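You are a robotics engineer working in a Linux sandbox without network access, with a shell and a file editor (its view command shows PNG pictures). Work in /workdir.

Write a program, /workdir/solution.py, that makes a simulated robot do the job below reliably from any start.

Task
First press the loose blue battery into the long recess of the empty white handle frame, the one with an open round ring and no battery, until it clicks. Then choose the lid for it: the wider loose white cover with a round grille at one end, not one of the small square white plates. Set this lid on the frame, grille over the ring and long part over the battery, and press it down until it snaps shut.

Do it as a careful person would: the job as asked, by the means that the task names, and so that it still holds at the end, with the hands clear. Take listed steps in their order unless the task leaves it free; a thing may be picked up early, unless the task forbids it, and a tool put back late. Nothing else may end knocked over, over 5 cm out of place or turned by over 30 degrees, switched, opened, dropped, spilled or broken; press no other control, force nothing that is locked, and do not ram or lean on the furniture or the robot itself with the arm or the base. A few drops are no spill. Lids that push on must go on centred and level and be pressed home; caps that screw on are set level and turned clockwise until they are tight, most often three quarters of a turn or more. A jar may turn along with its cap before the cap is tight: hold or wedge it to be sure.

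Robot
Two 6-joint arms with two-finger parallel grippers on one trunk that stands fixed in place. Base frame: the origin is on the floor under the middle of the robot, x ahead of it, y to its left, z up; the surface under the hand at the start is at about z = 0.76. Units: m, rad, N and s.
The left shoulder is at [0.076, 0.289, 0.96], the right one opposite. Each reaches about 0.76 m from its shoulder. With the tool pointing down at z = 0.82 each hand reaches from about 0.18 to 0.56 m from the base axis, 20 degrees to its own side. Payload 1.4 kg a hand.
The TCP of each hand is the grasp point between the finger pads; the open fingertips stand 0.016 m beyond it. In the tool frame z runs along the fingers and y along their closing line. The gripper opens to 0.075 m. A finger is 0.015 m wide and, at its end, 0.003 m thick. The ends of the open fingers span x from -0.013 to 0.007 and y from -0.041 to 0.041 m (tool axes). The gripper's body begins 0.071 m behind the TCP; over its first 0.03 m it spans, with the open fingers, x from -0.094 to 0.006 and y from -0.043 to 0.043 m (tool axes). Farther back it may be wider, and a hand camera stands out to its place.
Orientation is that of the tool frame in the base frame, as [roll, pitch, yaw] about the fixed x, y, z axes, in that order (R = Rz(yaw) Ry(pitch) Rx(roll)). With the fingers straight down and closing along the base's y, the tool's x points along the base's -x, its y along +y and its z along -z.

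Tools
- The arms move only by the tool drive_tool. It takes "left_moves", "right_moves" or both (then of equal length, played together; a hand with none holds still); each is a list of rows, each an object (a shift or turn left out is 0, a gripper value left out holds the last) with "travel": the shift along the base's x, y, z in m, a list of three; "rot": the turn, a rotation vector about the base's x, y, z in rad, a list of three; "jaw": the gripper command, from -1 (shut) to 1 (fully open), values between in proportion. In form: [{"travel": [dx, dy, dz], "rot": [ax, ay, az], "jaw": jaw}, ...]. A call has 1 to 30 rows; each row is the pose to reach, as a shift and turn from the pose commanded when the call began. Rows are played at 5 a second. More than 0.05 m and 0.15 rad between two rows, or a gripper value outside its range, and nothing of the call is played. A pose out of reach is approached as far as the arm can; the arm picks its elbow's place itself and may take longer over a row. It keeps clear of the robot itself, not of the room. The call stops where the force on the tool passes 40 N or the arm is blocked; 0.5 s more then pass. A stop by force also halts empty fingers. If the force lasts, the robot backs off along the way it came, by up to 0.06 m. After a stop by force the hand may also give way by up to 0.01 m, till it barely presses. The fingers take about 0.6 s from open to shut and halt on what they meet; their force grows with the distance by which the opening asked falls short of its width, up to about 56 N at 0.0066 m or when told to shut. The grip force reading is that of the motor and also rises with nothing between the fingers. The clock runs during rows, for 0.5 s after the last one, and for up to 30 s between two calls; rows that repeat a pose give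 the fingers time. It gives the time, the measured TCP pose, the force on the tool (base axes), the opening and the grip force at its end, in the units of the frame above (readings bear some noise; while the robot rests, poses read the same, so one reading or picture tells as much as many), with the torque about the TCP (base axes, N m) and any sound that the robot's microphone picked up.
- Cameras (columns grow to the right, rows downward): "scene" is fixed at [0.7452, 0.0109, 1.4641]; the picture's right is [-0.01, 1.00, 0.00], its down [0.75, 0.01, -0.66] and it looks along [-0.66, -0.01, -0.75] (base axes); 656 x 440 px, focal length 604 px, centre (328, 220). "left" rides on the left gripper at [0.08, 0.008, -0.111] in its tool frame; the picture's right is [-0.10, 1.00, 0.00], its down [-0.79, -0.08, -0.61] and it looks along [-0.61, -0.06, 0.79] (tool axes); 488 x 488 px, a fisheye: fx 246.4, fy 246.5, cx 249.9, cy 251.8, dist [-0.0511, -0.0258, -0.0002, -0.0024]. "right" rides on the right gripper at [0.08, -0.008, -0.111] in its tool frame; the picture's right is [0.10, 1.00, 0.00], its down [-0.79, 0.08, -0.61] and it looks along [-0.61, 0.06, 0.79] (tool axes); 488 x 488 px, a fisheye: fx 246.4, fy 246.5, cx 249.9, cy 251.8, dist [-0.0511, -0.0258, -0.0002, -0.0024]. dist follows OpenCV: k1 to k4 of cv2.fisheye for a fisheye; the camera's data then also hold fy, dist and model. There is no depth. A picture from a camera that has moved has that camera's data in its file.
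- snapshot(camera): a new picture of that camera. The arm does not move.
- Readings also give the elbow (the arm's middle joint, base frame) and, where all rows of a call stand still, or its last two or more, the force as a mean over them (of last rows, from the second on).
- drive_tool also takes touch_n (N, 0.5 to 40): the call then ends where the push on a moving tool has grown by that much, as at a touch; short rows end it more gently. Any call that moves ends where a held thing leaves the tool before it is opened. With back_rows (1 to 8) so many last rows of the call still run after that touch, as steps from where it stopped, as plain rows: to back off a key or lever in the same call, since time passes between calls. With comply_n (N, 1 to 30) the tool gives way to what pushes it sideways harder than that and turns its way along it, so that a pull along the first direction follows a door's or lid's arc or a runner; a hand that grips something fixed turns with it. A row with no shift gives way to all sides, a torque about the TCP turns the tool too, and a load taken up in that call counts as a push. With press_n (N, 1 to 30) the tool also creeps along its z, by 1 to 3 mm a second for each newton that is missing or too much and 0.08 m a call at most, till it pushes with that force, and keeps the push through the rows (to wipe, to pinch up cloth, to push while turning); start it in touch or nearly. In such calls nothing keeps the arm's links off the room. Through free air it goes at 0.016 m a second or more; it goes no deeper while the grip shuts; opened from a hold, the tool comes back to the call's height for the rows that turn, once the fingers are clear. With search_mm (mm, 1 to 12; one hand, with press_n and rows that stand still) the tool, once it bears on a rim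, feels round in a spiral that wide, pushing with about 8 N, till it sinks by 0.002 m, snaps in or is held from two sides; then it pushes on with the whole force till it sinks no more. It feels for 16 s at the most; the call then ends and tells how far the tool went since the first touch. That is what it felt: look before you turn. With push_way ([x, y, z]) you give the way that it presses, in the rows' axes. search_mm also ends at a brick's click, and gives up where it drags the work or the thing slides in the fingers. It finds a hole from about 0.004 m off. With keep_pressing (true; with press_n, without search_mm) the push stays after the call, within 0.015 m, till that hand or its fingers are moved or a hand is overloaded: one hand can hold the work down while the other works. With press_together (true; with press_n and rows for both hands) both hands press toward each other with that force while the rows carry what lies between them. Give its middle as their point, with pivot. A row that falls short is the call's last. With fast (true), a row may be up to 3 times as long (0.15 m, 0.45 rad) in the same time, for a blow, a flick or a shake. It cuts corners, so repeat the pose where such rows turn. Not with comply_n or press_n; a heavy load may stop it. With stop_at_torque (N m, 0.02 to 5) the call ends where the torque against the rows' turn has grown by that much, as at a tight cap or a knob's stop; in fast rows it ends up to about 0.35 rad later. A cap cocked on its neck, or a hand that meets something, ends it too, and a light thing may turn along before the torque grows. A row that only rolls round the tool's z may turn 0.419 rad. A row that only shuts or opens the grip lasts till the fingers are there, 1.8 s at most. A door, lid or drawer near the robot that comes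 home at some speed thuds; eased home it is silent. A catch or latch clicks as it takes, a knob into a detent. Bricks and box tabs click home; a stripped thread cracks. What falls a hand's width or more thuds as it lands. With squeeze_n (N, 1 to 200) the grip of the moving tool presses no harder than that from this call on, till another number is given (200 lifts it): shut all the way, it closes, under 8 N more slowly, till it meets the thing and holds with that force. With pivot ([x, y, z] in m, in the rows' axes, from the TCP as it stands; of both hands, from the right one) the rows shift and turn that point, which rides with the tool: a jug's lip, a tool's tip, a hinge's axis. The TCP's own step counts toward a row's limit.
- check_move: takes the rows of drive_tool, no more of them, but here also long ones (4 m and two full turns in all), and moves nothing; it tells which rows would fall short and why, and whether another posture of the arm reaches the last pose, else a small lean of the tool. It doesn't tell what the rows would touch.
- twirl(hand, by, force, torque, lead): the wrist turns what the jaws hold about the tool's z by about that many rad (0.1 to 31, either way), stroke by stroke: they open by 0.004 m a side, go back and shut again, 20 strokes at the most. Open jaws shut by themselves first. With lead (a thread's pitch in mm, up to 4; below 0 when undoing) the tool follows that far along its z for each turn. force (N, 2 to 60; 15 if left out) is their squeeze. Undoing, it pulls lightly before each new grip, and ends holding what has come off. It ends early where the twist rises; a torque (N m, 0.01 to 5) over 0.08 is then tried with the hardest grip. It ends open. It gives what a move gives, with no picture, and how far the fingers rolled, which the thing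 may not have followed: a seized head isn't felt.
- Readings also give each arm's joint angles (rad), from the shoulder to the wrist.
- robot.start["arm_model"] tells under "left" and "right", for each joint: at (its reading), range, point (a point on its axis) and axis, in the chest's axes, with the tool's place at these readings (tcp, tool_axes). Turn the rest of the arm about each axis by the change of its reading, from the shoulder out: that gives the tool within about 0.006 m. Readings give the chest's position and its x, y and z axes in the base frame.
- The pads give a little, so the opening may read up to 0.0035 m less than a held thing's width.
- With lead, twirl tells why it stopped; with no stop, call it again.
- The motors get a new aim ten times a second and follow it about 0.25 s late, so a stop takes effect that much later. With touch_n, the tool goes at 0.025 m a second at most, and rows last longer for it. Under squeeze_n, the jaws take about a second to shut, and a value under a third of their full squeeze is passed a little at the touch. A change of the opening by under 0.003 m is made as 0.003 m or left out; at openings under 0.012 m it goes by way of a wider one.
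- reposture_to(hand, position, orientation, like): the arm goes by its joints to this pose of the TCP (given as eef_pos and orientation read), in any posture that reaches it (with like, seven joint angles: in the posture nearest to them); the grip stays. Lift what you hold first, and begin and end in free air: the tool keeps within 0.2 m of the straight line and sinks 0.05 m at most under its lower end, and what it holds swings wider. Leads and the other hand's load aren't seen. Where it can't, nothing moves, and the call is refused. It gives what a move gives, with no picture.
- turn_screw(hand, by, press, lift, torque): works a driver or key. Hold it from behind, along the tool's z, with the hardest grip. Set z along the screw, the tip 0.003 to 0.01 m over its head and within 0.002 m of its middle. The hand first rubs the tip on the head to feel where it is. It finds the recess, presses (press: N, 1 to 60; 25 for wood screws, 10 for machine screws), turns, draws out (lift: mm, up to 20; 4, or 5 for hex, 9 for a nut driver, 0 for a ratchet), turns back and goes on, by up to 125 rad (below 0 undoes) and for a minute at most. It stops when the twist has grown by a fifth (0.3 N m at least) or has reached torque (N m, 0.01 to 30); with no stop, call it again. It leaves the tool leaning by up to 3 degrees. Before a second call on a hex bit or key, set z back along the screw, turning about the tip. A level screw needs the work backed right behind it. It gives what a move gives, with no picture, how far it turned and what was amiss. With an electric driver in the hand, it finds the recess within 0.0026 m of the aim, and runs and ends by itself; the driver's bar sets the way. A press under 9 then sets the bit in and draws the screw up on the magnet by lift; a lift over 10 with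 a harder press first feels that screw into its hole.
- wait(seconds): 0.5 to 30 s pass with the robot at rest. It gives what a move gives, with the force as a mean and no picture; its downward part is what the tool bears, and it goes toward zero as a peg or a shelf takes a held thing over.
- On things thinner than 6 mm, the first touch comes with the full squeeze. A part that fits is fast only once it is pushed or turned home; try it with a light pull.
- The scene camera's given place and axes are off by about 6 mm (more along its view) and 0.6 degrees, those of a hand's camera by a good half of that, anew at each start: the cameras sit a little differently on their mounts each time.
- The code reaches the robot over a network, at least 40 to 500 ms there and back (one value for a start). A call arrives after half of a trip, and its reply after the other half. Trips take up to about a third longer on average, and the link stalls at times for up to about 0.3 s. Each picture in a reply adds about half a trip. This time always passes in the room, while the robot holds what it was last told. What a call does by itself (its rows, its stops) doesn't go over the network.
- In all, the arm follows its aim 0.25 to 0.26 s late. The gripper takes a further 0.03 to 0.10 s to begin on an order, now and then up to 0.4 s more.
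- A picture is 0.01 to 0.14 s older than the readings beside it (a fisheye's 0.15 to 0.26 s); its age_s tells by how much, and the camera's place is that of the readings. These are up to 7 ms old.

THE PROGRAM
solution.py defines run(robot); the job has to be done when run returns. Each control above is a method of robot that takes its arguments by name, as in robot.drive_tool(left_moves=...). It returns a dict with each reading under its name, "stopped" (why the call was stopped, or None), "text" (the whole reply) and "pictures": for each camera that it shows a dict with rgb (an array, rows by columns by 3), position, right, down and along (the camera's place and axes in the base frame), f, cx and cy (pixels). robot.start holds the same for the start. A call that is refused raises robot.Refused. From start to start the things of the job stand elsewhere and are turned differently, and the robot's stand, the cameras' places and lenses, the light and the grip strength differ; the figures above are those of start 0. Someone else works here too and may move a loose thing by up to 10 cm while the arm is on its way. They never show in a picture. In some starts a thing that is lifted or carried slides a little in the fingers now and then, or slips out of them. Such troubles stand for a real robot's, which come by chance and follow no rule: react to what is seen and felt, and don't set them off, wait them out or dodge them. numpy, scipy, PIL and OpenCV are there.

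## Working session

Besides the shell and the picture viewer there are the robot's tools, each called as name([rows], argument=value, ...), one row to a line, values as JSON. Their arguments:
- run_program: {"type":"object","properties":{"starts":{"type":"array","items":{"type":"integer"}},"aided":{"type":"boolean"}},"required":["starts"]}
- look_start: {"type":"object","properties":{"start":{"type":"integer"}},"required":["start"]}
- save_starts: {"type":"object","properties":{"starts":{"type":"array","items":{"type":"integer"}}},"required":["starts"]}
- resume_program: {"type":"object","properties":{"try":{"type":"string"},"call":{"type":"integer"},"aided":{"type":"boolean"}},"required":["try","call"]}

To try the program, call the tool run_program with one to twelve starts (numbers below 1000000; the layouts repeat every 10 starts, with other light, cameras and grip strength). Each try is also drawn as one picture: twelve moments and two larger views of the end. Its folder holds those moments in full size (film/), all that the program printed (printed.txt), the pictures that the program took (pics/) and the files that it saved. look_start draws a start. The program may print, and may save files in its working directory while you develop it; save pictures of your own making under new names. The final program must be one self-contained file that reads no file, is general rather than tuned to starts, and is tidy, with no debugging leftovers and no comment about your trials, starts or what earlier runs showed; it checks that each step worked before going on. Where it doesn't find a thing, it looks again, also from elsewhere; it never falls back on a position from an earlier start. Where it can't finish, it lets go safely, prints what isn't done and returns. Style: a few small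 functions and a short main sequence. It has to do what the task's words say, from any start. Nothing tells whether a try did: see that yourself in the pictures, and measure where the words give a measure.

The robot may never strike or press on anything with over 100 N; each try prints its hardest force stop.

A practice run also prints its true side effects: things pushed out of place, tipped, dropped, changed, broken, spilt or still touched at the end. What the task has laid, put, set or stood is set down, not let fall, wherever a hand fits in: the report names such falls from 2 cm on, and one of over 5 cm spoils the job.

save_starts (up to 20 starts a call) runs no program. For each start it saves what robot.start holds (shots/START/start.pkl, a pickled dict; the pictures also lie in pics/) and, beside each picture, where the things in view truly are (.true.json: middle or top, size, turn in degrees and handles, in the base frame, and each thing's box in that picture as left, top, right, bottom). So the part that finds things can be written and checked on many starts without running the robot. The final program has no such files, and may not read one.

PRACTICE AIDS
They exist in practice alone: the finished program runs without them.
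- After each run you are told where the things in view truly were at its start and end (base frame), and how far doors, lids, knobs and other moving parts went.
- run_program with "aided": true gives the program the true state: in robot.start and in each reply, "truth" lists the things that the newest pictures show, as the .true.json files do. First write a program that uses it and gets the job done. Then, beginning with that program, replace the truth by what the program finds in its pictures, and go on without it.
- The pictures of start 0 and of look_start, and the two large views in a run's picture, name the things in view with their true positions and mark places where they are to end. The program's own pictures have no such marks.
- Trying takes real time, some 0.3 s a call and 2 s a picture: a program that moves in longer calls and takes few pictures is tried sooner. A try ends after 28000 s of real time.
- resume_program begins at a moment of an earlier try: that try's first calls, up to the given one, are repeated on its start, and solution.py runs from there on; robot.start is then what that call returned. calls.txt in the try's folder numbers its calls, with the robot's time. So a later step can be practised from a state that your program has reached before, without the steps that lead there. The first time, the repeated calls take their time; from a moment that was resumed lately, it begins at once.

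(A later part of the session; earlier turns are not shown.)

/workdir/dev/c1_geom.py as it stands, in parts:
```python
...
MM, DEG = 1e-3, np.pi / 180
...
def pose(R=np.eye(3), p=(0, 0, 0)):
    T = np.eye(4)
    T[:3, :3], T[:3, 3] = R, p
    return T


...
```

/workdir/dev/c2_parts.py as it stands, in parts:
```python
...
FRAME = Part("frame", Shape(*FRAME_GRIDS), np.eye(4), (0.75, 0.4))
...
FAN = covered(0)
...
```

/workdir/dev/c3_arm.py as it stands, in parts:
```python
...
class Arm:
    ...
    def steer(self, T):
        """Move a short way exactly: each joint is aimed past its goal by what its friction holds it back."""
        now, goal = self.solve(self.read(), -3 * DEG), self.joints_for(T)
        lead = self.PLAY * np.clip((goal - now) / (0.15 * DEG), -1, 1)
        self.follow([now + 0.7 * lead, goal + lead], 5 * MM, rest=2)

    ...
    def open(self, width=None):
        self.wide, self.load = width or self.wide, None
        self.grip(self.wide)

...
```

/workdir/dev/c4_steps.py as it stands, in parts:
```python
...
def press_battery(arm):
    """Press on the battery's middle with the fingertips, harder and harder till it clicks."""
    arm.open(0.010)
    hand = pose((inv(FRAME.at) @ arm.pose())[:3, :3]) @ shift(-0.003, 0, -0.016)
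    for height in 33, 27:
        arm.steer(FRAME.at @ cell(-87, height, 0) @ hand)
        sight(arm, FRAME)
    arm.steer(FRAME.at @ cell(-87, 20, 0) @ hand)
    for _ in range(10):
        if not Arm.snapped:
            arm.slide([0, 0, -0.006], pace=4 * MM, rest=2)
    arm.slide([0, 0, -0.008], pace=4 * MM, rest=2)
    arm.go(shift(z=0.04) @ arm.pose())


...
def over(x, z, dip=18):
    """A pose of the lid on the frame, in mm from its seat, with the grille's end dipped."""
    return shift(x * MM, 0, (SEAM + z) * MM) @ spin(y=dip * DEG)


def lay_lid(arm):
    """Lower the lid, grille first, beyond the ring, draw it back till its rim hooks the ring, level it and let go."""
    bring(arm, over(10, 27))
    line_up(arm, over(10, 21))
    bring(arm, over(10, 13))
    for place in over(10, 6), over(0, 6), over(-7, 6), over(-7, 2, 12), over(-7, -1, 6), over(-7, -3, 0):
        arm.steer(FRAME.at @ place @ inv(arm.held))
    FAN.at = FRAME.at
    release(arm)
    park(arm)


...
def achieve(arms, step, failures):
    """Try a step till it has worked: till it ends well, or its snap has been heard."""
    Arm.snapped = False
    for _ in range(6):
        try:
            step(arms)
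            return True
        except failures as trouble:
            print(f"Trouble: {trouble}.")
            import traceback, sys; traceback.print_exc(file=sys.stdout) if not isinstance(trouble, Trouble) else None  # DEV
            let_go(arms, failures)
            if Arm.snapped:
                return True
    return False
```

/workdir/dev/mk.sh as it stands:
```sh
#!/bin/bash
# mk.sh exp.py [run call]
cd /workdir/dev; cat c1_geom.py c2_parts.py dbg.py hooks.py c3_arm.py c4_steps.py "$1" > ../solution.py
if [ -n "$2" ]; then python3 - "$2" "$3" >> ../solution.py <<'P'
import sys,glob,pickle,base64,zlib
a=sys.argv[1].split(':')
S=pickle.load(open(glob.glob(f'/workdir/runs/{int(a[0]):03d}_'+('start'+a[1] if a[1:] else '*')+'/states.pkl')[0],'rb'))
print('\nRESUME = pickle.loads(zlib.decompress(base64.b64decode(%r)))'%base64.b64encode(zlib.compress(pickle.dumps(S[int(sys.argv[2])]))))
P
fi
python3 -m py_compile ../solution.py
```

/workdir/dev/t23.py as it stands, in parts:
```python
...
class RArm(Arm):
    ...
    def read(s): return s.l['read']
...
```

```bash
cd /workdir; cat dev/c3_arm.py dev/m1.py dev/hooks.py dev/dbg.py dev/e35.py dev/o.sh dev/sum.sh
```

```text
# ---------------------------------------------------------------- the arms

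class Trouble(Exception):
    """A step didn't work."""


class Arm:
    """One arm and its camera. Poses are true ones: the readings, corrected by what the camera has seen."""

    JOINTS = [0, 1, 3, 4, 5, 6]
    PLAY = np.array([0.22, 0.7, 0.3, 0.2, 0.35, 0.35]) * DEG    # how far friction holds each joint back
    TIP = np.array([6, 2, 16]) * MM                             # a fingertip's point, from its inner face
    snapped = False                                             # whether a snap has been heard

    def __init__(self, robot, side):
        self.robot, self.side, self.reply = robot, side, robot.start
        model, chest = robot.start["arm_model"][side], robot.start["chest position"]
        self.zero, axes, points, self.limits = (np.array(model[k])[self.JOINTS] for k in ("at", "axis", "point", "range"))
        self.axes, self.points = unit(axes), points + chest
        self.tool = pose(Rotation.from_matrix(np.transpose(model["tool_axes"])).as_matrix(), np.add(model["tcp"], chest))
        self.aim = self.read()
        self.tilt, self.offset = np.eye(3), np.zeros(3)
        self.load = self.held = None   # the part in the hand, and its pose there
        self.wide = self.opening()     # how far the fingers open to let go
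        self.mount = inv(self.read()) @ View(robot.start["pictures"][side]).T

    def read(self):
        R = Rotation.from_euler("xyz", self.reply[self.side + "_orientation"]).as_matrix()
        return pose(R, self.reply[self.side + "_eef_pos"])

    def opening(self):
        return self.reply[self.side + "_grip_width"]

    def azimuth(self, T):
        d = T[:3, 3] - self.points[0]
        return turn((0, 0, np.arctan2(d[1], d[0])))

    def pose(self):
        T = self.read()
        A = self.azimuth(T)
        return pose(A @ self.tilt @ A.T @ T[:3, :3], T[:3, 3] + A @ self.offset)

    def as_read(self, T):
        A = self.azimuth(T)
        for _ in range(2):
            A = self.azimuth(shift(*-A @ self.offset) @ T)
        return pose(A @ self.tilt.T @ A.T @ T[:3, :3], T[:3, 3] - A @ self.offset)

    def correct(self, true):
        """From now on take the present readings to mean this pose."""
        T = self.read()
        A = self.azimuth(T)
        self.tilt, self.offset = A.T @ true[:3, :3] @ T[:3, :3].T @ A, A.T @ (true[:3, 3] - T[:3, 3])

    def forward(self, q):
        """The tool's pose at these joint angles, and its Jacobian."""
        T, lines = np.eye(4), []
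        for axis, point, angle in zip(self.axes, self.points, q - self.zero):
            lines.append((T[:3, :3] @ axis, apply(T, point)))
            R = turn(axis * angle)
            T = T @ pose(R, point - R @ point)
        T = T @ self.tool
        return T, np.array([np.r_[np.cross(a, T[:3, 3] - p), a] for a, p in lines]).T

    def solve(self, T, spare=1.5 * DEG):
        """Joint angles for a pose in the readings' terms; None if it is out of reach."""
        q = np.array([0, 0.6, 1.2, 1.2, np.pi / 2, 0])
        q[0] = self.zero[0] + self.axes[0, 2] * heading(self.azimuth(T) @ self.azimuth(self.tool).T)
        q[5] = gap(self.forward(q)[0], T)[3:] @ self.forward(q)[1][3:, 5]
        for _ in range(40):
            now, J = self.forward(q)
            miss = gap(now, T)
            if norm(miss) < 1e-5:
                return q
            step = np.linalg.solve(J.T @ J + 1e-5 * np.eye(6), J.T @ miss)
            q = np.clip(q + step / max(1, 3 * norm(step)), self.limits[:, 0] + spare, self.limits[:, 1] - spare)
        return None

    def room(self, T):
        """How far the joints stay from their limits at a pose; below 0 if it is out of reach."""
        q = self.solve(self.as_read(T))
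        return -1 if q is None else min(np.min(q - self.limits[:, 0]), np.min(self.limits[:, 1] - q), 25 * DEG)

    def call(self, control, **arguments):
        reply = getattr(self.robot, control)(**arguments)
        Arm.snapped |= "snap" in reply.get("heard", "")
        return reply

    def rows(self, aims, **more):
        return {self.side + "_moves": [{"travel": g[:3].tolist(), "rot": g[3:].tolist(), **more}
                                       for g in (gap(self.aim, T) for T in aims)]}

    def drive(self, aims, jaw={}, **options):
        """Play these aims as rows."""
        self.reply = self.call("drive_tool", **self.rows(aims, **jaw), **options)
        stop = self.reply["stopped"] or ("out of reach" if "out of reach" in self.reply["text"] else None)
        off = gap(aims[-1], self.read())  # DEV
        self.aim = self.read() if stop else aims[-1]
        note('drive', self, rows=len(aims), jaw=jaw, options=options, off=off)  # DEV
        if stop:   # the aim is left somewhere on the way: set it to where the hand is
            with suppress(self.robot.Refused):
                self.call("reposture_to", hand=self.side, position=self.reply[self.side + "_eef_pos"],
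                          orientation=self.reply[self.side + "_orientation"], like=self.reply[self.side + "_joint angles"])
            raise Trouble(f"the {self.side} arm was stopped: {stop}")

    def way(self, stations, pace, swing):
        """Aims that lead through these joint positions, the tool on straight lines between them."""
        q, aims = self.solve(self.aim, -3 * DEG), []
        if q is None:
            q = np.array(self.reply[self.side + "_joint angles"])[self.JOINTS]
        for goal in stations:
            (A, J), B, change = self.forward(q), self.forward(goal)[0], goal - q
            n = int(max(norm(gap(A, B)[:3]) / pace, 1.2 * abs(change).max() / swing, norm(J[3:] @ change) / swing)) + 1
            aims += [pose(self.forward(q + change * s)[0][:3, :3], A[:3, 3] + (B - A)[:3, 3] * s) for s in np.arange(1, n + 1) / n]
            q = goal
        return aims

    def follow(self, stations, pace, rest):
        aims = self.way(stations, pace, 0.12)
        aims += aims[-1:] * rest
        for i in range(0, len(aims), 22):
            self.drive(aims[i:i + 22])

    def can(self, poses):
        """Whether the hand gets through these poses without meeting the robot's body."""
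        aims = self.way([self.joints_for(T) for T in poses], 1.0, 0.8)
        return "fall short" not in self.robot.check_move(**self.rows(aims[-30:]))["text"]

    def joints_for(self, T):
        q = self.solve(self.as_read(T))
        if q is None:
            raise Trouble(f"the {self.side} hand doesn't reach {T[:3, 3].round(3)}")
        return q

    def go(self, *poses, pace=30 * MM):
        self.follow([self.joints_for(T) for T in poses], pace, rest=1)

    def steer(self, T):
        """Move a short way exactly: each joint is aimed past its goal by what its friction holds it back."""
        now, goal = self.solve(self.read(), -3 * DEG), self.joints_for(T)
        lead = self.PLAY * np.clip((goal - now) / (0.15 * DEG), -1, 1)
        self.follow([now + 0.7 * lead, goal + lead], 5 * MM, rest=2)

    def slide(self, travel, pace=10 * MM, rest=1):
        """Move the aim straight by a vector."""
        n = int(norm(travel) / pace) + 1
        self.drive([shift(*np.multiply(travel, min(i / n, 1))) @ self.aim for i in range(1, n + 1 + rest)])

    def grip(self, width, force=200):
        self.drive([self.aim] * 4, {"jaw": float(np.clip(width / 0.0375 - 1, -1, 1))}, squeeze_n=force)

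    def open(self, width=None):
        self.wide, self.load = width or self.wide, None
        self.grip(self.wide)

    def look(self):
        picture = self.call("snapshot", camera=self.side)["pictures"][self.side]
        view = View(picture)
        view.T = self.pose() @ self.mount
        w = self.opening() / 2 / MM
        for side in (-1, 1):
            corners = np.array([(x, side * (w + y), z) for x, y, z in FINGER]) * MM
            hull = cv2.convexHull(view.project(apply(inv(self.mount), corners)).astype(np.float32))
            view.clear[paint([hull[:, 0]] * np.ones(1), view.clear.shape) > 0] = 0
        note('look', self, picture=picture, view=view)  # DEV
        return view

    def calibrate(self):
        """Find where the camera sits on its mount, from the tips of the open fingers in its picture."""
        view, half = self.look(), self.opening() / 2 + self.TIP[1]
        tips = np.array([(self.TIP[0], side * half, self.TIP[2]) for side in (-1, 1)])
        seen = []
        for u, v in np.round(view.project(apply(inv(self.mount), tips))).astype(int):
            patch = cv2.resize(cv2.GaussianBlur(view.rgb[v - 22:v + 26, u - 22:u + 22, 1], (0, 0), 0.6), None, fx=4, fy=4)
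            dark = (patch < (np.percentile(patch, 4) + np.median(patch)) / 2).astype(np.uint8)
            dark = cv2.morphologyEx(dark, cv2.MORPH_OPEN, cv2.getStructuringElement(cv2.MORPH_ELLIPSE, (11, 11)))
            _, labels, stats, _ = cv2.connectedComponentsWithStats(dark)
            y, x = np.nonzero(labels == 1 + stats[1:, 4].argmax())
            seen.append((u - 22 + (x[y < y.min() + 12].mean() - 1.5) / 4, v - 22 + (y.min() - 1.5) / 4))
        rays = view.rays(np.array(seen)) @ self.mount[:3, :3].T
        ranges = np.linalg.lstsq(np.c_[-rays[0], rays[1]], tips[1] - tips[0], rcond=None)[0]
        places = tips - rays * ranges[:, None]
        if norm(places[0] - places[1]) > 1.2 * MM or norm(places[0] - self.mount[:3, 3]) > 16 * MM:
            return False
        self.mount = pose(self.mount[:3, :3], places.mean(0))
        return True


FINGER = [(7.5, -1, 17), (7.5, 4, 17), (-10, -1, 17), (8, 30, -60), (-50, -1, -60), (8, -1, -60)]


def main(robot):
    arms = ARMS; arms += [Arm(robot, 'left'), Arm(robot, 'right')]
    for step in prepare, fit_battery, fit_lid, put_back:
        if not achieve(arms, step, (Trouble, robot.Refused)):
            return print('NOT DONE', step.__name__)
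        print('OK', step.__name__)


LOG = []
def note(kind, arm=None, **k):
    if kind == 'drive':
        r = arm.reply; s = arm.side
        extra = [l for l in r['text'].split('\n') if l.split(':')[0].replace('left_', '').replace('right_', '') not in ('clock', 'eef_pos', 'orientation', 'contact_force', 'wrist_torque', 'grip_width', 'finger_force', 'joint angles', 'elbow', 'chest position', 'chest axes', 'mean force') and 'joints allow' not in l]
        print('%3d' % getattr(arm.robot, 'n', 0) + ' t%5.1f %s p%s off%s F%s w%.1f %s %s %s' % (r['clock'], s[0], (arm.pose()[:3, 3] * 1000).round(0), (k['off'][:3] * 1000).round(0), np.round(r[s + '_contact_force']), r[s + '_grip_width'] * 1000, '', str(extra)[:60] if extra else '', truth_text(r)))
        LOG.append(dict(kind=kind, side=s, reply={a: b for a, b in r.items() if a != 'pictures'}, aim=arm.aim, **k))
    elif kind == 'look':
        LOG.append(dict(kind=kind, side=arm.side, picture=k['picture'], T=k['view'].T.copy(), clear=np.packbits(k['view'].clear), read=arm.read(), mount=arm.mount.copy(), opening=arm.opening(), fits=[]))
    elif kind == 'fit':
        [l for l in LOG if l['kind'] == 'look'][-1]['fits'].append((k['part'].name, inv(k['view'].T) @ k['T'], k['share']))
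def save_log(): pickle.dump(LOG, open('log.pkl', 'wb'))
def logged_view(l):
    v = View(l['picture']); v.T = l['T']; v.clear = np.unpackbits(l['clear'])[:v.clear.size].reshape(v.clear.shape); return v
PARTS = {p.name: p for p in (FRAME, LID, BATTERY, FAN)}
def truth_text(r):
    th = r.get('truth')
    F = true_pose(th, FRAME) if th else None
    if F is None: return ''
    return 'F%s %d ' % ((F[:2, 3] * 1000).round(), round(heading(F) / DEG)) + ' '.join('%s%s y%d t%d z%d' % (t['name'][0], (apply(inv(F), t['centre']) * 1000).round(1), round((t['yaw'] + 90 - heading(F) / DEG + 90) % 180 - 90), t['tilt'], round(t['foot_top_z'][0] * 1000 - 760)) for t in th if t['name'] in ('battery cell', 'rear shell') and norm(t['centre'] - F[:3, 3]) < 0.115)
def shares(): return ' '.join('%s%.2f' % (n[0], s) for n, T, s in [l for l in LOG if l['kind'] == 'look'][-1]['fits']) + ' #%d' % (len([l for l in LOG if l['kind'] == 'look']) - 1)


import base64, zlib
STATES = {}
ARMS = []
RESUME = None
class Spy:
    """Counts the calls and keeps the program's state before each."""
    def __init__(self, robot): self._r, self.n = robot, (RESUME or {}).get('n', 0)
    def __getattr__(self, k):
        v = getattr(self._r, k)
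        if k in ('start', 'Refused'): return v
        def call(*a, **kw):
            STATES[self.n] = dict(n=self.n, snapped=Arm.snapped, parts={n: (p.at, p.home) for n, p in PARTS.items()}, arms=[{k: (x.name if isinstance(x, Part) else {a: b for a, b in x.items() if a not in ('pictures', 'truth')} if k == 'reply' else x) for k, x in a.__dict__.items() if k != 'robot'} for a in ARMS])
            self.n += 1
            return v(*a, **kw)
        return call
def restore(robot):
    for d in RESUME['arms']:
        a = Arm.__new__(Arm); a.__dict__.update(d); a.robot = robot; a.load = PARTS.get(d['load']); ARMS.append(a)
    for n, T in RESUME['parts'].items(): PARTS[n].at, PARTS[n].home = T
    Arm.snapped = RESUME['snapped']
    return ARMS
def dev_run(robot, main):
    robot = Spy(robot)
    import sys, traceback
    real = sys.stdout; sys.stdout = open('out.txt', 'w')
    try: main(robot)
    except Exception: traceback.print_exc(file=sys.stdout); traceback.print_exc(limit=-2, file=real)
    finally:
        sys.stdout.close(); sys.stdout = real
        print(''.join(l for l in open('out.txt') if l[0].isupper())[-600:])
        try: robot.__getattr__('snapshot')(camera='scene')
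        except Exception: pass
        save_log(); pickle.dump(STATES, open('states.pkl', 'wb'))
def run(robot): dev_run(robot, main)


import pickle, json
def draw(view, items, box=None, k=3, centre=None):
    im = cv2.resize(view.rgb[..., ::-1].astype(np.uint8), None, fx=k, fy=k, interpolation=cv2.INTER_CUBIC)
    cl = cv2.resize(view.clear, None, fx=k, fy=k, interpolation=cv2.INTER_NEAREST)
    im[(cl - cv2.erode(cl, np.ones((3, 3)))) > 0] = (255, 255, 0)
    allp = []
    for (part, T), col in zip(items, [(0, 0, 255), (0, 255, 255), (255, 0, 255)]):
        e, uv, n, _ = part.shape.outline(view, inv(view.T) @ T); allp.append(uv)
        for p in uv: cv2.circle(im, tuple(np.round(((p + 0.5) * k - 0.5) * 16).astype(int)), 16, col, -1, cv2.LINE_AA, 4)
    if box:
        if centre is None: allp = np.concatenate(allp); centre = (allp.max(0) + allp.min(0)) / 2
        im = cv2.getRectSubPix(im, box, (float(centre[0] * k), float(centre[1] * k)))
    return im
def montage(ims, cols, path):
    ims = list(ims)
    while len(ims) % cols: ims.append(ims[0] * 0)
    cv2.imwrite(path, np.vstack([np.hstack(ims[i:i + cols]) for i in range(0, len(ims), cols)]))
NAMES = {'frame': 'handle frame', 'lid': 'rear shell', 'battery': 'battery cell'}
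def true_pose(things, part):
    t = [t for t in things if t['name'] == NAMES[part.name]]
    if not t: return None
    t = t[0]; T = part.lying(t['centre'][0], t['centre'][1], (t['yaw'] + 90) * DEG)
    return T @ shift({'frame': 0.0515, 'lid': 0.051, 'battery': 0}[part.name])
def fmt(g): return '[%6.1f %6.1f %6.1f mm | %5.1f %5.1f %5.1f deg]' % (*(g[:3] * 1000), *(g[3:] / DEG))


def main(robot):
    arms = restore(robot); arm = [a for a in arms if a.load][0]
    lay_lid(arm); pinch_lid(*arms); print('SNAPPED', Arm.snapped)
#!/bin/bash
# o.sh run[:start] [from [to]] : the log in short
r=${1%%:*}; s=${1#*:}; [ "$s" = "$1" ] && s='*'
cat /workdir/runs/$(printf %03d $r)_start$s/out.txt | awk -v a=${2:-0} -v b=${3:-9999} '/^ *[0-9]+ t/{n=$1} n>=a && n<=b' | sed 's/ t *[0-9.]* / /; s/ hand \[.*//; s/ \+/ /g; s/\[ /[/g; s/\. / /g; s/\.\]/]/g; s/ \]/]/g' | { if [ -n "$B" ]; then cat; else sed 's/ b\[[^r]*/ /'; fi; } | cut -c1-${W:-140}
#!/bin/bash
# sum.sh run : the lid laying and the pinch in short
f() { sed 's/ t *[0-9.]* [lr] p\[[^]]*\]//; s/ b\[[^r]*/ /; s/ \+/ /g; s/\[ /[/g; s/\. / /g; s/\.\]/]/g; s/ \]/]/g' | cut -c1-100; }
for d in /workdir/runs/$(printf %03d $1)_start${2:-*}; do echo == $d | sed 's/.workdir.runs.//'
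awk '/ w5[4-9]\.[0-9] .* r\[/ {a[n++]=$0; next} /rel|see frame/ {next} n>6 && / w7[0-9]/ {for(i=n-5;i<n;i++) print a[i]; print} {n=0}' $d/out.txt | f
grep -A2 "side " $d/out.txt | f; grep Trouble $d/out.txt | cut -c1-100
done
```

```bash
cd /workdir; dev/o.sh 60:36 74 104 | grep -v "see frame"; echo ....; dev/o.sh 60:36 146 172 | grep -v "see frame"; cat dev/e34.py
```

```text
 74 r p[286 4 827] off[-2 2 -5] F[2 4 -0] w58.8 F[311 1] 179 r[-34.5 2.3 60] y2 t16 z13 
 rel [10.9 -1.8 32.3 mm | 0.1 17.6 -0.1 deg]
 76 r p[285 2 821] off[-2 3 4] F[-1 -1 2] w58.8 F[311 1] 179 r[-33.6 4.3 54] y2 t16 z7 
 rel [9.8 -1.0 25.1 mm | 0.3 17.6 -0.3 deg]
 78 r p[283 2 814] off[-1 3 4] F[0 -1 1] w58.8 F[311 1] 179 r[-33.6 5.3 48] y3 t17 z1 
 79 r p[294 1 813] off[-2 -0 2] F[-3 -3 1] w58.8 F[310 -1] 180 r[-42.5 4 48] y2 t17 z0 
 80 r p[298 1 812] off[-4 1 1] F[-5 -4 2] w58.8 F[312 -1] 180 r[-44.5 4 46] y2 t16 z-1 
 81 r p[302 0 810] off[-3 0 2] F[-3 -3 0] w58.8 F[312 -2] 180 r[-47.5 4 38] y1 t11 z-1 
 82 r p[306 -1 806] off[-3 -0 1] F[-3 -2 1] w58.8 F[312 -2] 180 r[-49.5 4 30] y0 t7 z-2 
 83 r p[313 -0 807] off[0 0 3] F[-2 -2 2] w58.8 F[312 -3] 180 r[-55.5 3 26] y0 t6 z-3 
 84 r p[313 -0 807] off[0 0 4] F[-3 -4 0] w74.8 F[312 -2] 180 r[-55.5 2 25] y0 t2 z-1 
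 85 r p[311 -5 851] off[-3 -1 -6] F[-1 0 -2] w74.8 F[312 -2] 180 r[-55.5 2 25] y0 t2 z-1 
 86 r p[270 -358 947] off[0 2 -3] F[-0 0 -1] w74.8 F[312 -2] 180 r[-55.5 2 25] y0 t2 z-1 
 plan left cost -20 [-110.3 -0.0 19.4 mm | 12.6 -0.0 179.6 deg]
 88 r p[270 -358 947] off[0 2 -3] F[0 1 -1] w74.8 F[312 -2] 180 r[-55.5 2 25] y0 t2 z-1 
 89 l p[271 361 948] off[1 1 -2] F[2 -0 0] w60.2 F[312 -2] 180 r[-55.5 2 25] y0 t2 z-1 
 90 l p[412 6 847] off[-2 -0 3] F[-9 7 -0] w60.2 F[312 -2] 180 r[-55.5 2 25] y0 t2 z-1
 see covered frame c0.92 #24 fix [-0.4 1.7 2.0 mm | 3.9 0.9 -0.0 deg] moved [13 -9.2] 2.1
 92 l p[425 1 807] off[-1 0 4] F[-6 6 0] w60.2 F[312 -2] 180 r[-55.5 2 25] y0 t2 z-1
 see covered frame c0.94 #25 fix [0.1 -0.4 -0.9 mm | -1.0 -0.3 -0.0 deg] moved [-1.7 1.2] 0.1
 94 l p[425 3 781] off[-1 -0 -0] F[2 -2 -0] w60.2 F[312 -2] 180 r[-55.5 2 25] y0 t2 z-1
 see covered frame c0.93 #26 fix [-0.0 -0.1 0.1 mm | -0.3 0.0 0.0 deg] moved [-0.2 1] 0.3
 96 l p[425 4 781] off[-1 1 0] F[5 -3 1] w33.3 F[314 -2] 179 r[-54.5 -0.1 25] y0 t1 z-1
 97 l p[407 8 811] off[-2 2 -10] F[8 -2 -3] w33.3 F[294 -8] 180 r[-54.5 -12 54] y1 t42 z15
 98 r p[344 -34 850] off[-0 -1 2] F[-3 -2 2] w74.8 F[294 -7] 180 r[-53.5 -12 54] y1 t42 z15
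 side c0.65 #27 [6.1 5.9 -11.0 mm | -0.7 5.0 6.5 deg]
100 r p[337 -10 813] off[0 -2 4] F[-3 -2 2] w74.8 F[294 -7] 180 r[-53.5 -12 54] y1 t42 z15
101 r p[338 -8 813] off[1 -1 4] F[-2 -1 2] w26.5 F[294 -6] 180 r[-53.5 -10 53] y1 t42 z12
102 l p[407 8 811] off[-2 3 -10] F[2 -2 -2] w33.8 F[294 -6] 180 r[-53.5 -10 53] y1 t42 z12
103 l p[407 8 811] off[-2 3 -10] F[1 -1 -2] w33.3 F[294 -6] 180 r[-54.5 -10 53] y1 t42 z12
104 r p[339 -8 813] off[2 -1 4] F[-2 0 2] w74.6 F[294 -6] 180 r[-54.5 -10 53] y1 t42 z12
....
147 r p[271 3 825] off[-1 3 3] F[-1 1 1] w58.8 F[300 -4] 178 r[-33.6 2.6 60] y-1 t18 z12 
 rel [9.6 0.3 32.5 mm | 0.1 17.7 -0.2 deg]
149 r p[269 2 817] off[-0 1 3] F[-2 -2 2] w58.8 F[300 -6] 179 r[-32.5 2.3 52] y-2 t18 z4 
 rel [9.8 1.3 24.4 mm | 0.3 17.7 -0.5 deg]
151 r p[268 2 811] off[1 1 4] F[1 -0 1] w58.8 F[300 -6] 179 r[-32.5 2.3 47] y-1 t18 z-2 
152 r p[278 1 811] off[-1 -1 2] F[-2 -3 0] w58.8 F[300 -6] 179 r[-40.5 2.2 46] y-1 t18 z-3 
153 r p[283 1 810] off[-3 -1 1] F[-2 -3 1] w58.8 F[302 -7] 179 r[-43.5 0.1 44] y-1 t18 z-4 
154 r p[288 0 808] off[-2 -1 3] F[-2 -4 1] w58.8 F[302 -8] 180 r[-46.5 1 38] y-2 t12 z-3 
155 r p[291 0 807] off[-1 -0 4] F[-2 -4 2] w58.8 F[302 -7] 179 r[-48.5 1.1 32] y-1 t6 z-1 
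156 r p[296 2 807] off[-0 1 5] F[-4 -2 2] w58.8 F[302 -7] 179 r[-51.5 -1 27] y-1 t1 z2 
157 r p[296 2 807] off[-0 1 5] F[-2 -1 1] w75.0 F[302 -7] 179 r[-52.5 -1 25] y-1 t2 z-1 
158 r p[295 -0 851] off[-1 -2 -6] F[0 2 -3] w75.0 F[302 -7] 179 r[-52.5 -1 25] y-1 t2 z-1 
159 r p[269 -361 948] off[-1 -1 -2] F[-1 1 -1] w75.0 F[302 -7] 179 r[-52.5 -1 25] y-1 t2 z-1 
 plan left cost -19 [-108.6 -0.0 19.0 mm | 25.1 -0.0 178.2 deg]
161 r p[269 -361 948] off[-1 -1 -2] F[-0 2 -2] w75.0 F[302 -7] 179 r[-52.5 -1 25] y-1 t2 z-1 
162 l p[268 363 948] off[-2 3 -2] F[0 0 0] w60.4 F[302 -7] 179 r[-52.5 -1 25] y-1 t2 z-1 
163 l p[396 5 846] off[-2 4 2] F[-6 7 -0] w60.4 F[302 -7] 179 r[-52.5 -1 25] y-1 t2 z-1
 see covered frame c1.00 #38 fix [0.1 -0.9 -1.0 mm | -2.0 -0.1 -0.0 deg] moved [14.4 -4.4] 0.4
165 l p[409 2 805] off[-1 2 4] F[-3 1 1] w60.4 F[302 -7] 179 r[-52.5 -1 25] y-1 t2 z-1
 see covered frame c0.99 #39 fix [-0.0 -0.4 -0.5 mm | -1.0 0.0 -0.0 deg] moved [-0.3 -0.7] 0.4
167 l p[409 1 780] off[-1 1 8] F[1 -1 3] w60.4 F[302 -7] 179 r[-52.5 -1 25] y-1 t2 z-1
 see covered frame c0.98 #40 fix [0.0 -0.2 -0.3 mm | -0.4 -0.1 -0.0 deg] moved [-1.1 -1.3] 0.1
169 l p[409 -0 780] off[-0 0 8] F[-2 2 1] w33.3 F[301 -5] 179 r[-52.5 -2 25] y-1 t2 z-2
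170 l p[402 12 812] off[-4 5 -6] F[1 -1 -2] w33.3 F[292 -1] -177 r[-53.1 -11.9 58] y-2 t44 z17
171 r p[345 -30 858] off[3 -0 5] F[-6 -3 2] w75.0 F[292 0] -177 r[-53.1 -10.9 58] y-2 t44 z17
 side c0.81 #41 [9.0 -0.1 -3.1 mm | -1.5 1.0 3.8 deg]


def main(robot):
    arms = restore(robot); arm = [a for a in arms if a.load][0]
    D = 18
    bring(arm, over(10, 27, D))
    for _ in range(3):
        off = gap(over(10, 21, D), bring(arm, over(10, 21, D)))
        if abs(off[0]) < 2.5 * MM and abs(off[1]) < 2 * MM:
            break
    bring(arm, over(10, 13, D))
    for place in over(10, 6, D), over(0, 6, D), over(-7, 6, D):
        arm.steer(FRAME.at @ place @ inv(arm.held))
    for place in over(-7, 2, 12), over(-7, -1, 6), over(-7, -4, 0):
        arm.steer(FRAME.at @ place @ inv(arm.held))
    release(arm)
```

```bash
cd /workdir; bash dev/sum.sh 60 18; bash dev/sum.sh 60 4; grep -n -B8 Trouble runs/060_start4/out.txt | cut -c1-170
```

```text
== 060_start18
 78 off[-4 0 3] F[-4 -4 1] w59.0 F[312 15] 172 r[-38.8 2.8 47] y7 t18 z-2 
 79 off[-5 1 2] F[-4 -3 2] w59.0 F[319 13] 172 r[-38.6 1.8 47] y7 t18 z-2 
 80 off[-3 -0 4] F[-4 -4 0] w59.0 F[318 14] 171 r[-43.8 2.2 38] y8 t12 z-3 
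 81 off[-3 1 5] F[-3 -3 2] w59.0 F[318 14] 171 r[-46.6 0.8 31] y8 t6 z-2 
 82 off[1 1 11] F[-4 -3 3] w59.0 F[319 14] 171 r[-53.5 -0.3 30] y8 t3 z3 
 83 off[2 2 10] F[-1 -2 2] w75.0 F[319 14] 171 r[-53.6 0.7 29] y8 t2 z3 
191 off[-3 -0 2] F[-3 -3 -1] w59.0 F[312 5] 178 r[-42.5 1.3 45] y-2 t18 z-3 
192 off[-4 0 1] F[-3 -3 0] w59.0 F[317 3] 179 r[-44.5 1.1 45] y-3 t18 z-3 
193 off[-2 0 4] F[-3 -3 -0] w59.0 F[318 3] 179 r[-46.5 2.1 38] y-3 t12 z-3 
194 off[-3 0 5] F[-4 -4 2] w59.0 F[318 3] 179 r[-48.5 2.1 30] y-3 t6 z-3 
195 off[-3 1 11] F[-5 -3 4] w59.0 F[319 3] 179 r[-50.5 2 30] y-3 t3 z4 
196 off[-3 -0 7] F[-2 0 2] w74.8 F[319 3] 179 r[-49.6 3 27] y-3 t3 z-1 
 side c0.67 #26 [-12.3 -5.1 -35.9 mm | 0.3 5.2 -2.7 deg]
 99 off[-2 -4 5] F[-2 -4 2] w74.8 F[313 9] 176 r[-46.1 8.4 51] y4 t45 z2 
100 off[-2 4 9] F[-1 -2 4] w11.2 F[313 9] 176 r[-46.1 8.4 50] y4 t45 z-1 
--
 side c0.82 #53 [4.1 -5.7 -21.9 mm | -2.2 1.6 -5.1 deg]
212 off[-2 -1 2] F[-3 -4 2] w74.8 F[298 -7] 178 r[-47.1 -11.9 55] y0 t43 z7 
213 off[-1 1 2] F[-1 -2 1] w24.4 ['heard: snap'] F[298 -2] 178 r[-48.2 -7.9 54] y0 t43 z8
Trouble: the lid didn't snap.
Trouble: the covered frame isn't seen.
== 060_start4
112 off[-2 -1 0] F[-3 -3 0] w58.8 F[306 4] 180 r[-41.5 2 45] y-1 t17 z-2 
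113 off[-2 -1 0] F[-4 -3 1] w58.8 F[310 2] -179 r[-44.5 0.9 44] y-2 t17 z-3 
114 off[-1 -1 3] F[-3 -2 0] w58.8 F[311 2] -179 r[-46.5 0.9 38] y-2 t11 z-2 
115 off[-2 -1 3] F[-2 -2 0] w58.8 F[310 2] -179 r[-49.5 1 30] y-2 t6 z-2 
116 off[-2 0 10] F[-6 -4 3] w58.8 F[312 3] -179 r[-50.5 1 31] y-2 t3 z5 
117 off[-1 -2 5] F[-3 -3 2] w75.1 F[311 3] -179 r[-50.5 2 27] y-2 t3 z-2 
 side c0.71 #36 [6.8 -16.0 -18.0 mm | -4.3 3.0 -3.0 deg]
133 off[-3 -2 1] F[-2 -2 2] w75.1 F[293 8] 178 r[-50.1 -12 60] y0 t41 z19 
134 off[-2 -1 2] F[-0 -1 0] w25.2 ['heard: snap'] F[294 12] 177 r[-49 -8.9 60] y0 t43 z19
Trouble: the frame isn't seen.
85-     rel [  14.4  -59.2   45.7 mm |  -1.7  15.3  -1.8 deg] hand [   0.1    5.4   33.9 mm |   0.3  -1.0 -90.2 deg]
86- 75 t115.5 r p[299. -18. 832.] off[-3. -0. -4.] F[ 2.  4. -1.] w58.8   F[305.   6.] 178 r[-37.6   2.5  67. ] y-1 t17 z20 b[-86.5  -0.2  11. ] y-1 t15 z0
87-     see frame l0.79 l0.77 f0.84 #22 fix [   0.0   -0.0   -0.4 mm |  -0.0  -0.0  -0.0 deg] moved [-4.5 -1.2] -0.3
88-     rel [   6.7    0.4   40.3 mm |   0.1  17.5   0.4 deg] hand [  -0.2    5.0   33.5 mm |   0.2  -1.0 -90.2 deg]
89- 77 t118.0 r p[294. -18. 826.] off[1. 1. 4.] F[1. 0. 2.] w58.8   F[305.   6.] 178 r[-34.6   3.6  61. ] y-2 t17 z14 b[-86.5  -0.2  11. ] y-1 t15 z0
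90-     see frame l0.80 l0.80 f0.75 #23 fix [   0.0   -0.0   -0.0 mm |  -0.0  -0.0  -0.0 deg] moved [-1.1  0.9] 0.2
91-     rel [  10.3    1.4   34.0 mm |   0.2  17.6  -0.0 deg] hand [  -0.2    5.1   33.5 mm |   0.2  -1.0 -90.1 deg]
92- 79 t120.9 r p[294. -17. 818.] off[2. 2. 5.] F[1. 0. 2.] w58.8   F[305.   8.] 178 r[-34.6   3.6  54. ] y-1 t17 z6 b[-86.5  -0.2  13. ] y-1 t23 z1
93:Trouble: the frame isn't seen.
```

```bash
cd /workdir; python3 - <<'E'
s=open('dev/c4_steps.py').read()
old=s[s.index("    for place in over(10, 6), over(0, 6)"):s.index("    FAN.at = FRAME.at\n    release")]
new='''    for place in over(10, 6), over(0, 6), over(-7, 5), over(-7, 1, 12), over(-7, -2, 6):
        arm.steer(FRAME.at @ place @ inv(arm.held))
    hooked = (inv(FRAME.at) @ arm.pose() @ arm.held)[0, 3] / MM   # a level lid would be drawn over the ring
    arm.steer(FRAME.at @ over(hooked + 1, -3, 1) @ inv(arm.held))
'''
s=s.replace(old,new).replace("    for _ in range(6):\n        try:","    for _ in range(10):\n        try:")
open('dev/c4_steps.py','w').write(s)
E
dev/o.sh 60:36 68 75 | grep -v "see frame"; dev/o.sh 60:36 141 148 | grep -v "see frame"; dev/o.sh 60:36 290 312 | grep -v "see frame"
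```

```text
 68 r p[280 40 842] off[-1 -1 2] F[-0 -1 -1] w58.8 F[311 1] 179 r[-32 -27.7 70] y-3 t16 z24 
 rel [13.6 -30.2 45.3 mm | 4.0 18.1 -5.1 deg]
 70 r p[284 8 831] off[-1 0 -4] F[1 4 -1] w58.8 F[311 1] 179 r[-32.5 -1.7 63] y3 t16 z17 
 rel [12.9 -2.6 38.4 mm | 0.1 17.6 0.3 deg]
 72 r p[286 6 827] off[-2 3 3] F[0 1 1] w58.8 F[311 1] 179 r[-34.5 0.3 61] y2 t16 z13 
 rel [10.0 -2.4 33.4 mm | -0.0 17.9 -0.1 deg]
 74 r p[286 4 827] off[-2 2 -5] F[2 4 -0] w58.8 F[311 1] 179 r[-34.5 2.3 60] y2 t16 z13 
 rel [10.9 -1.8 32.3 mm | 0.1 17.6 -0.1 deg]
141 r p[310 -63 807] off[2 -0 3] F[-1 -1 1] w55.3 F[300 -4] 178 r[-67.7 62.5 19] y3 t6 z-14 
142 r p[310 -64 842] off[-2 -2 -6] F[1 1 -1] w54.7 F[300 -4] 178 r[-67.7 63.5 53] y3 t7 z20 
143 r p[269 35 843] off[-1 -1 2] F[-1 -3 1] w58.8 F[300 -4] 178 r[-33.5 -29.4 73] y0 t17 z26 
 rel [11.7 -29.9 46.4 mm | -0.8 16.7 1.2 deg]
145 r p[269 5 832] off[-3 1 -5] F[1 4 -1] w58.8 F[300 -4] 178 r[-31.5 -0.3 66] y0 t18 z18 
 rel [12.5 -0.9 39.2 mm | 0.2 17.7 0.5 deg]
147 r p[271 3 825] off[-1 3 3] F[-1 1 1] w58.8 F[300 -4] 178 r[-33.6 2.6 60] y-1 t18 z12 
 rel [9.6 0.3 32.5 mm | 0.1 17.7 -0.2 deg]
291 r p[339 -114 806] off[2 1 3] F[2 1 0] w55.1 F[289 6] 180 
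292 r p[338 -114 842] off[-2 -2 -5] F[-0 -1 -3] w54.6 F[289 6] 180 
293 r p[258 44 842] off[0 -3 2] F[-2 -8 1] w58.8 F[289 6] 180 r[-36.5 -25 71] y-3 t16 z25 
 rel [8.8 -28.7 43.9 mm | -1.0 16.4 -2.2 deg]
295 r p[254 16 833] off[-4 1 -5] F[1 4 -1] w58.8 F[289 6] 180 r[-30.5 1 67] y-1 t18 z20 
 rel [13.5 -0.8 39.5 mm | -0.0 17.6 0.1 deg]
297 r p[256 14 826] off[-3 2 3] F[-1 -1 1] w58.8 F[289 6] 180 r[-33.5 3 61] y-1 t18 z14 
 rel [10.4 1.3 32.8 mm | 0.2 17.9 0.1 deg]
299 r p[256 15 819] off[1 2 4] F[-1 1 1] w58.8 F[289 6] 180 r[-33.5 3 54] y-1 t18 z6 
 rel [9.5 0.7 25.9 mm | 0.3 17.9 -0.1 deg]
301 r p[255 15 812] off[1 2 4] F[0 0 1] w58.8 F[289 6] 180 r[-33.5 3 46] y-1 t18 z-1 
302 r p[263 15 810] off[-4 -1 1] F[-2 -3 1] w58.8 F[289 6] 180 r[-39.5 2 44] y-1 t18 z-3 
303 r p[270 13 811] off[-4 -1 1] F[-3 -4 0] w58.8 F[292 3] -179 r[-43.5 1.9 45] y-2 t18 z-2 
304 r p[275 14 808] off[-2 0 2] F[-2 -1 -0] w58.8 F[292 3] -179 r[-46.5 0.9 38] y-2 t11 z-2 
305 r p[279 13 806] off[-1 -1 2] F[-2 -3 1] w58.8 F[292 3] -179 r[-48.5 0.9 30] y-1 t6 z-2 
306 r p[284 14 809] off[1 -0 8] F[-3 -4 3] w58.8 F[292 3] -179 r[-53.5 1 30] y-2 t1 z5 
307 r p[285 14 810] off[1 0 8] F[0 1 -0] w75.0 F[292 3] -179 r[-53.5 1 29] y-2 t2 z3 
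308 r p[281 12 853] off[-2 -3 -7] F[0 0 -1] w75.0 F[292 3] -179 r[-53.5 1 29] y-2 t2 z3 
309 r p[268 -360 949] off[-2 0 -1] F[-2 1 -2] w75.0 F[292 3] -179 r[-53.5 1 29] y-2 t2 z3 
 plan left cost -22 [-110.3 -0.0 19.4 mm | 12.6 -0.0 179.6 deg]
311 r p[268 -360 949] off[-2 -0 -1] F[-2 2 -2] w75.0 F[292 3] -179 r[-53.5 1 29] y-2 t2 z3 
312 l p[272 360 948] off[2 0 -2] F[-1 0 -1] w59.7 F[292 3] -179 r[-53.5 1 29] y-2 t2 z3 
```

```bash
cd /workdir; bash dev/mk.sh e35.py 60:36 144
```

```text
(no output)
```

resume_program(try="060_start36", call=144, aided=true)

```text
start 36: the program ran to its end; ended at 349 s after 39 calls; force stops 0; side effects: none; picture: runs/061_start36/film.png
truly, at the start (base frame, m): handle frame middle [0.339, -0.023, 0.771], turned -20.0 degrees; rear shell middle [0.437, -0.25, 0.779], turned 90.0 degrees; battery cell middle [0.385, 0.12, 0.769], turned 90.0 degrees; screw tray middle [0.669, -0.022, 0.773], turned 94.0 degrees; screw tray middle [0.688, 0.065, 0.773], turned 96.0 degrees; vane wheel middle [0.488, 0.42, 0.783], turned to 0.0 degrees (shut 0.0, open 360.0); fan rotor middle [0.638, -0.472, 0.793], turned to 0.0 degrees (shut 0.0, open 360.0)
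truly, at the end (base frame, m): handle frame middle [0.348, 0.0, 0.771], turned 90.0 degrees; rear shell middle [0.346, 0.0, 0.784], turned 90.0 degrees; screw tray middle [0.669, -0.022, 0.773], turned 94.0 degrees; screw tray middle [0.688, 0.065, 0.773], turned 96.0 degrees; driver bit middle [0.673, 0.265, 0.778], turned to 0.0 degrees (shut 0.0, open 360.0); fan rotor middle [0.638, -0.472, 0.793], turned to 0.0 degrees (shut 0.0, open 360.0); motor housing middle [0.638, -0.472, 0.773], turned -135.0 degrees
truly, parts that move: vane wheel turns from 0 (shut) to 360 (open) degrees: 0 at the start, 0 to 0 on the way, 0 at the end; fan rotor turns from 0 (shut) to 360 (open) degrees: 0 at the start, 0 to 0 on the way, 0 at the end; driver bit turns from 0 (shut) to 360 (open) degrees: 0 at the start, 0 to 0 on the way, 0 at the end; fan rotor turns from 0 (shut) to 360 (open) degrees: 0 at the start, 0 to 0 on the way, 0 at the end; fan rotor turns from 0 (shut) to 360 (open) degrees: 0 at the start, 0 to 0 on the way, 0 at the end
SNAPPED True
```

```bash
cd /workdir; bash dev/sum.sh 61; bash dev/mk.sh e35.py 60:36 294
```

```text
== 061_start36
152 off[-2 0 2] F[-3 -4 1] w58.8 F[300 -4] 178 r[-42.5 1.3 47] y-1 t18 z-2 
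153 off[-3 -0 1] F[-4 -4 -0] w58.8 F[304 -6] 179 r[-43.5 0.1 45] y-2 t18 z-4 
154 off[-1 0 4] F[-3 -3 1] w58.8 F[304 -6] 179 r[-46.5 1.1 38] y-2 t12 z-2 
155 off[-1 -0 4] F[-3 -2 0] w58.8 F[303 -6] 179 r[-48.5 2.1 31] y-2 t6 z-2 
156 off[-0 1 3] F[-4 -3 1] w58.8 F[302 -6] 178 r[-49.5 0.1 26] y-1 t2 z0 
157 off[-1 1 4] F[0 -0 -1] w75.0 F[302 -6] 178 r[-50.5 0 24] y-1 t0 z-1 
 side c0.78 #6 [7.3 -4.4 -4.9 mm | 0.4 0.9 1.1 deg]
173 off[0 -4 4] F[-3 -4 2] w75.0 F[295 3] -177 r[-50 -9.1 55] y0 t43 z14
174 off[-1 -0 4] F[-1 -1 3] w24.7 ['heard: snap'] F[295 4] -178 r[-49.8 -9.1 54] y0 t43 z14
```

resume_program(try="060_start36", call=294, aided=true)

```text
start 36: the program ran to its end; ended at 576 s after 3 calls; force stops 0; side effects: none; picture: runs/062_start36/film.png
truly, at the start (base frame, m): handle frame middle [0.339, -0.023, 0.771], turned -20.0 degrees; rear shell middle [0.437, -0.25, 0.779], turned 90.0 degrees; battery cell middle [0.385, 0.12, 0.769], turned 90.0 degrees; screw tray middle [0.669, -0.022, 0.773], turned 94.0 degrees; screw tray middle [0.688, 0.065, 0.773], turned 96.0 degrees; vane wheel middle [0.488, 0.42, 0.783], turned to 0.0 degrees (shut 0.0, open 360.0); fan rotor middle [0.638, -0.472, 0.793], turned to 0.0 degrees (shut 0.0, open 360.0)
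truly, at the end (base frame, m): handle frame middle [0.344, -0.004, 0.771], turned 75.0 degrees; battery cell middle [0.378, -0.013, 0.771], turned 74.0 degrees; rear shell middle [0.406, -0.183, 0.779], turned 97.0 degrees; vane wheel middle [0.488, 0.42, 0.783], turned to 0.0 degrees (shut 0.0, open 360.0); cell charger plug middle [0.488, 0.61, 0.83], turned 90.0 degrees; air speed tester middle [0.547, 0.458, 0.778], turned 90.0 degrees; screw tray middle [0.669, -0.022, 0.773], turned 94.0 degrees; screw tray middle [0.688, 0.065, 0.773], turned 96.0 degrees; driver bit middle [0.673, 0.265, 0.778], turned to 0.0 degrees (shut 0.0, open 360.0)
truly, parts that move: vane wheel turns from 0 (shut) to 360 (open) degrees: 0 at the start, 0 to 0 on the way, 0 at the end; fan rotor turns from 0 (shut) to 360 (open) degrees: 0 at the start, 0 to 0 on the way, 0 at the end; driver bit turns from 0 (shut) to 360 (open) degrees: 0 at the start, 0 to 0 on the way, 0 at the end; fan rotor turns from 0 (shut) to 360 (open) degrees: 0 at the start, 0 to 0 on the way, 0 at the end; fan rotor turns from 0 (shut) to 360 (open) degrees: 0 at the start, 0 to 0 on the way, 0 at the end
Traceback (most recent call last):
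  File "solution.py", line 778, in bring
    return watch(arm, None if arm.load.blue else doubt(15, 0.4, 0.2, 2))   # the lid hides too much to judge height
  File "solution.py", line 690, in watch
    raise Trouble(f"the {part.name} isn't seen in the hand")
<run_path>.Trouble: the lid isn't seen in the hand
Traceback (most recent call last):
```

```bash
cd /workdir; bash dev/sum.sh 62; bash dev/mk.sh e35.py 60:36 69
```

```text
== 062_start36
    raise Trouble(f"the {part.name} isn't seen in the hand")
<run_path>.Trouble: the lid isn't seen in the hand
```

resume_program(try="060_start36", call=69, aided=true)

```text
start 36: the program ran to its end; ended at 207 s after 43 calls; force stops 0; side effects: none; picture: runs/063_start36/film.png
truly, at the start (base frame, m): handle frame middle [0.339, -0.023, 0.771], turned -20.0 degrees; rear shell middle [0.437, -0.25, 0.779], turned 90.0 degrees; battery cell middle [0.385, 0.12, 0.769], turned 90.0 degrees; screw tray middle [0.669, -0.022, 0.773], turned 94.0 degrees; screw tray middle [0.688, 0.065, 0.773], turned 96.0 degrees; vane wheel middle [0.488, 0.42, 0.783], turned to 0.0 degrees (shut 0.0, open 360.0); fan rotor middle [0.638, -0.472, 0.793], turned to 0.0 degrees (shut 0.0, open 360.0)
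truly, at the end (base frame, m): handle frame middle [0.349, -0.003, 0.771], turned 89.0 degrees; rear shell middle [0.352, -0.004, 0.785], turned 89.0 degrees; screw tray middle [0.669, -0.022, 0.773], turned 94.0 degrees; screw tray middle [0.688, 0.065, 0.773], turned 96.0 degrees; driver bit middle [0.673, 0.265, 0.778], turned to 0.0 degrees (shut 0.0, open 360.0); fan rotor middle [0.638, -0.472, 0.793], turned to 0.0 degrees (shut 0.0, open 360.0); motor housing middle [0.638, -0.472, 0.773], turned -135.0 degrees; motor housing middle [0.795, -0.173, 0.773], turned 142.0 degrees
truly, parts that move: vane wheel turns from 0 (shut) to 360 (open) degrees: 0 at the start, 0 to 0 on the way, 0 at the end; fan rotor turns from 0 (shut) to 360 (open) degrees: 0 at the start, 0 to 0 on the way, 0 at the end; driver bit turns from 0 (shut) to 360 (open) degrees: 0 at the start, 0 to 0 on the way, 0 at the end; fan rotor turns from 0 (shut) to 360 (open) degrees: 0 at the start, 0 to 0 on the way, 0 at the end; fan rotor turns from 0 (shut) to 360 (open) degrees: 0 at the start, 0 to 0 on the way, 0 at the end
SNAPPED False
```

```bash
cd /workdir; bash dev/sum.sh 63
```

```text
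== 063_start36
 79 off[-2 -1 2] F[-3 -3 0] w58.8 F[311 -3] -179 r[-42.4 3.8 46] y1 t16 z-1 
 80 off[-3 -0 1] F[-2 -2 1] w58.8 F[315 -4] -179 r[-44.5 0.9 44] y1 t16 z-3 
 81 off[-2 1 2] F[-2 -2 0] w58.8 F[315 -4] -179 r[-47.5 0.9 37] y1 t11 z-3 
 82 off[-2 1 3] F[-3 -3 1] w58.8 F[315 -4] -179 r[-49.5 2 31] y0 t7 z-2 
 83 off[1 1 7] F[-5 -3 3] w58.8 F[316 -4] -179 r[-50.5 2 31] y-1 t6 z3 
 84 off[0 1 8] F[0 -1 1] w74.8 F[316 -4] -179 r[-50.5 -0 29] y-2 t2 z3 
 side c0.65 #7 [9.6 8.9 -8.8 mm | -2.6 4.6 2.7 deg]
100 off[-0 -2 4] F[-4 -1 1] w74.8 F[294 -7] 179 r[-50.2 -16 60] y0 t43 z19
101 off[0 0 6] F[-3 -0 1] w27.5 F[294 -4] 179 r[-51.3 -11 58] y-1 t42 z14
```

```bash
cd /workdir; sed -i 's/over(hooked + 1, -3, 1)/over(hooked + 1, -3, 2.5)/' dev/c4_steps.py; bash dev/mk.sh m1.py
```

```text
(no output)
```

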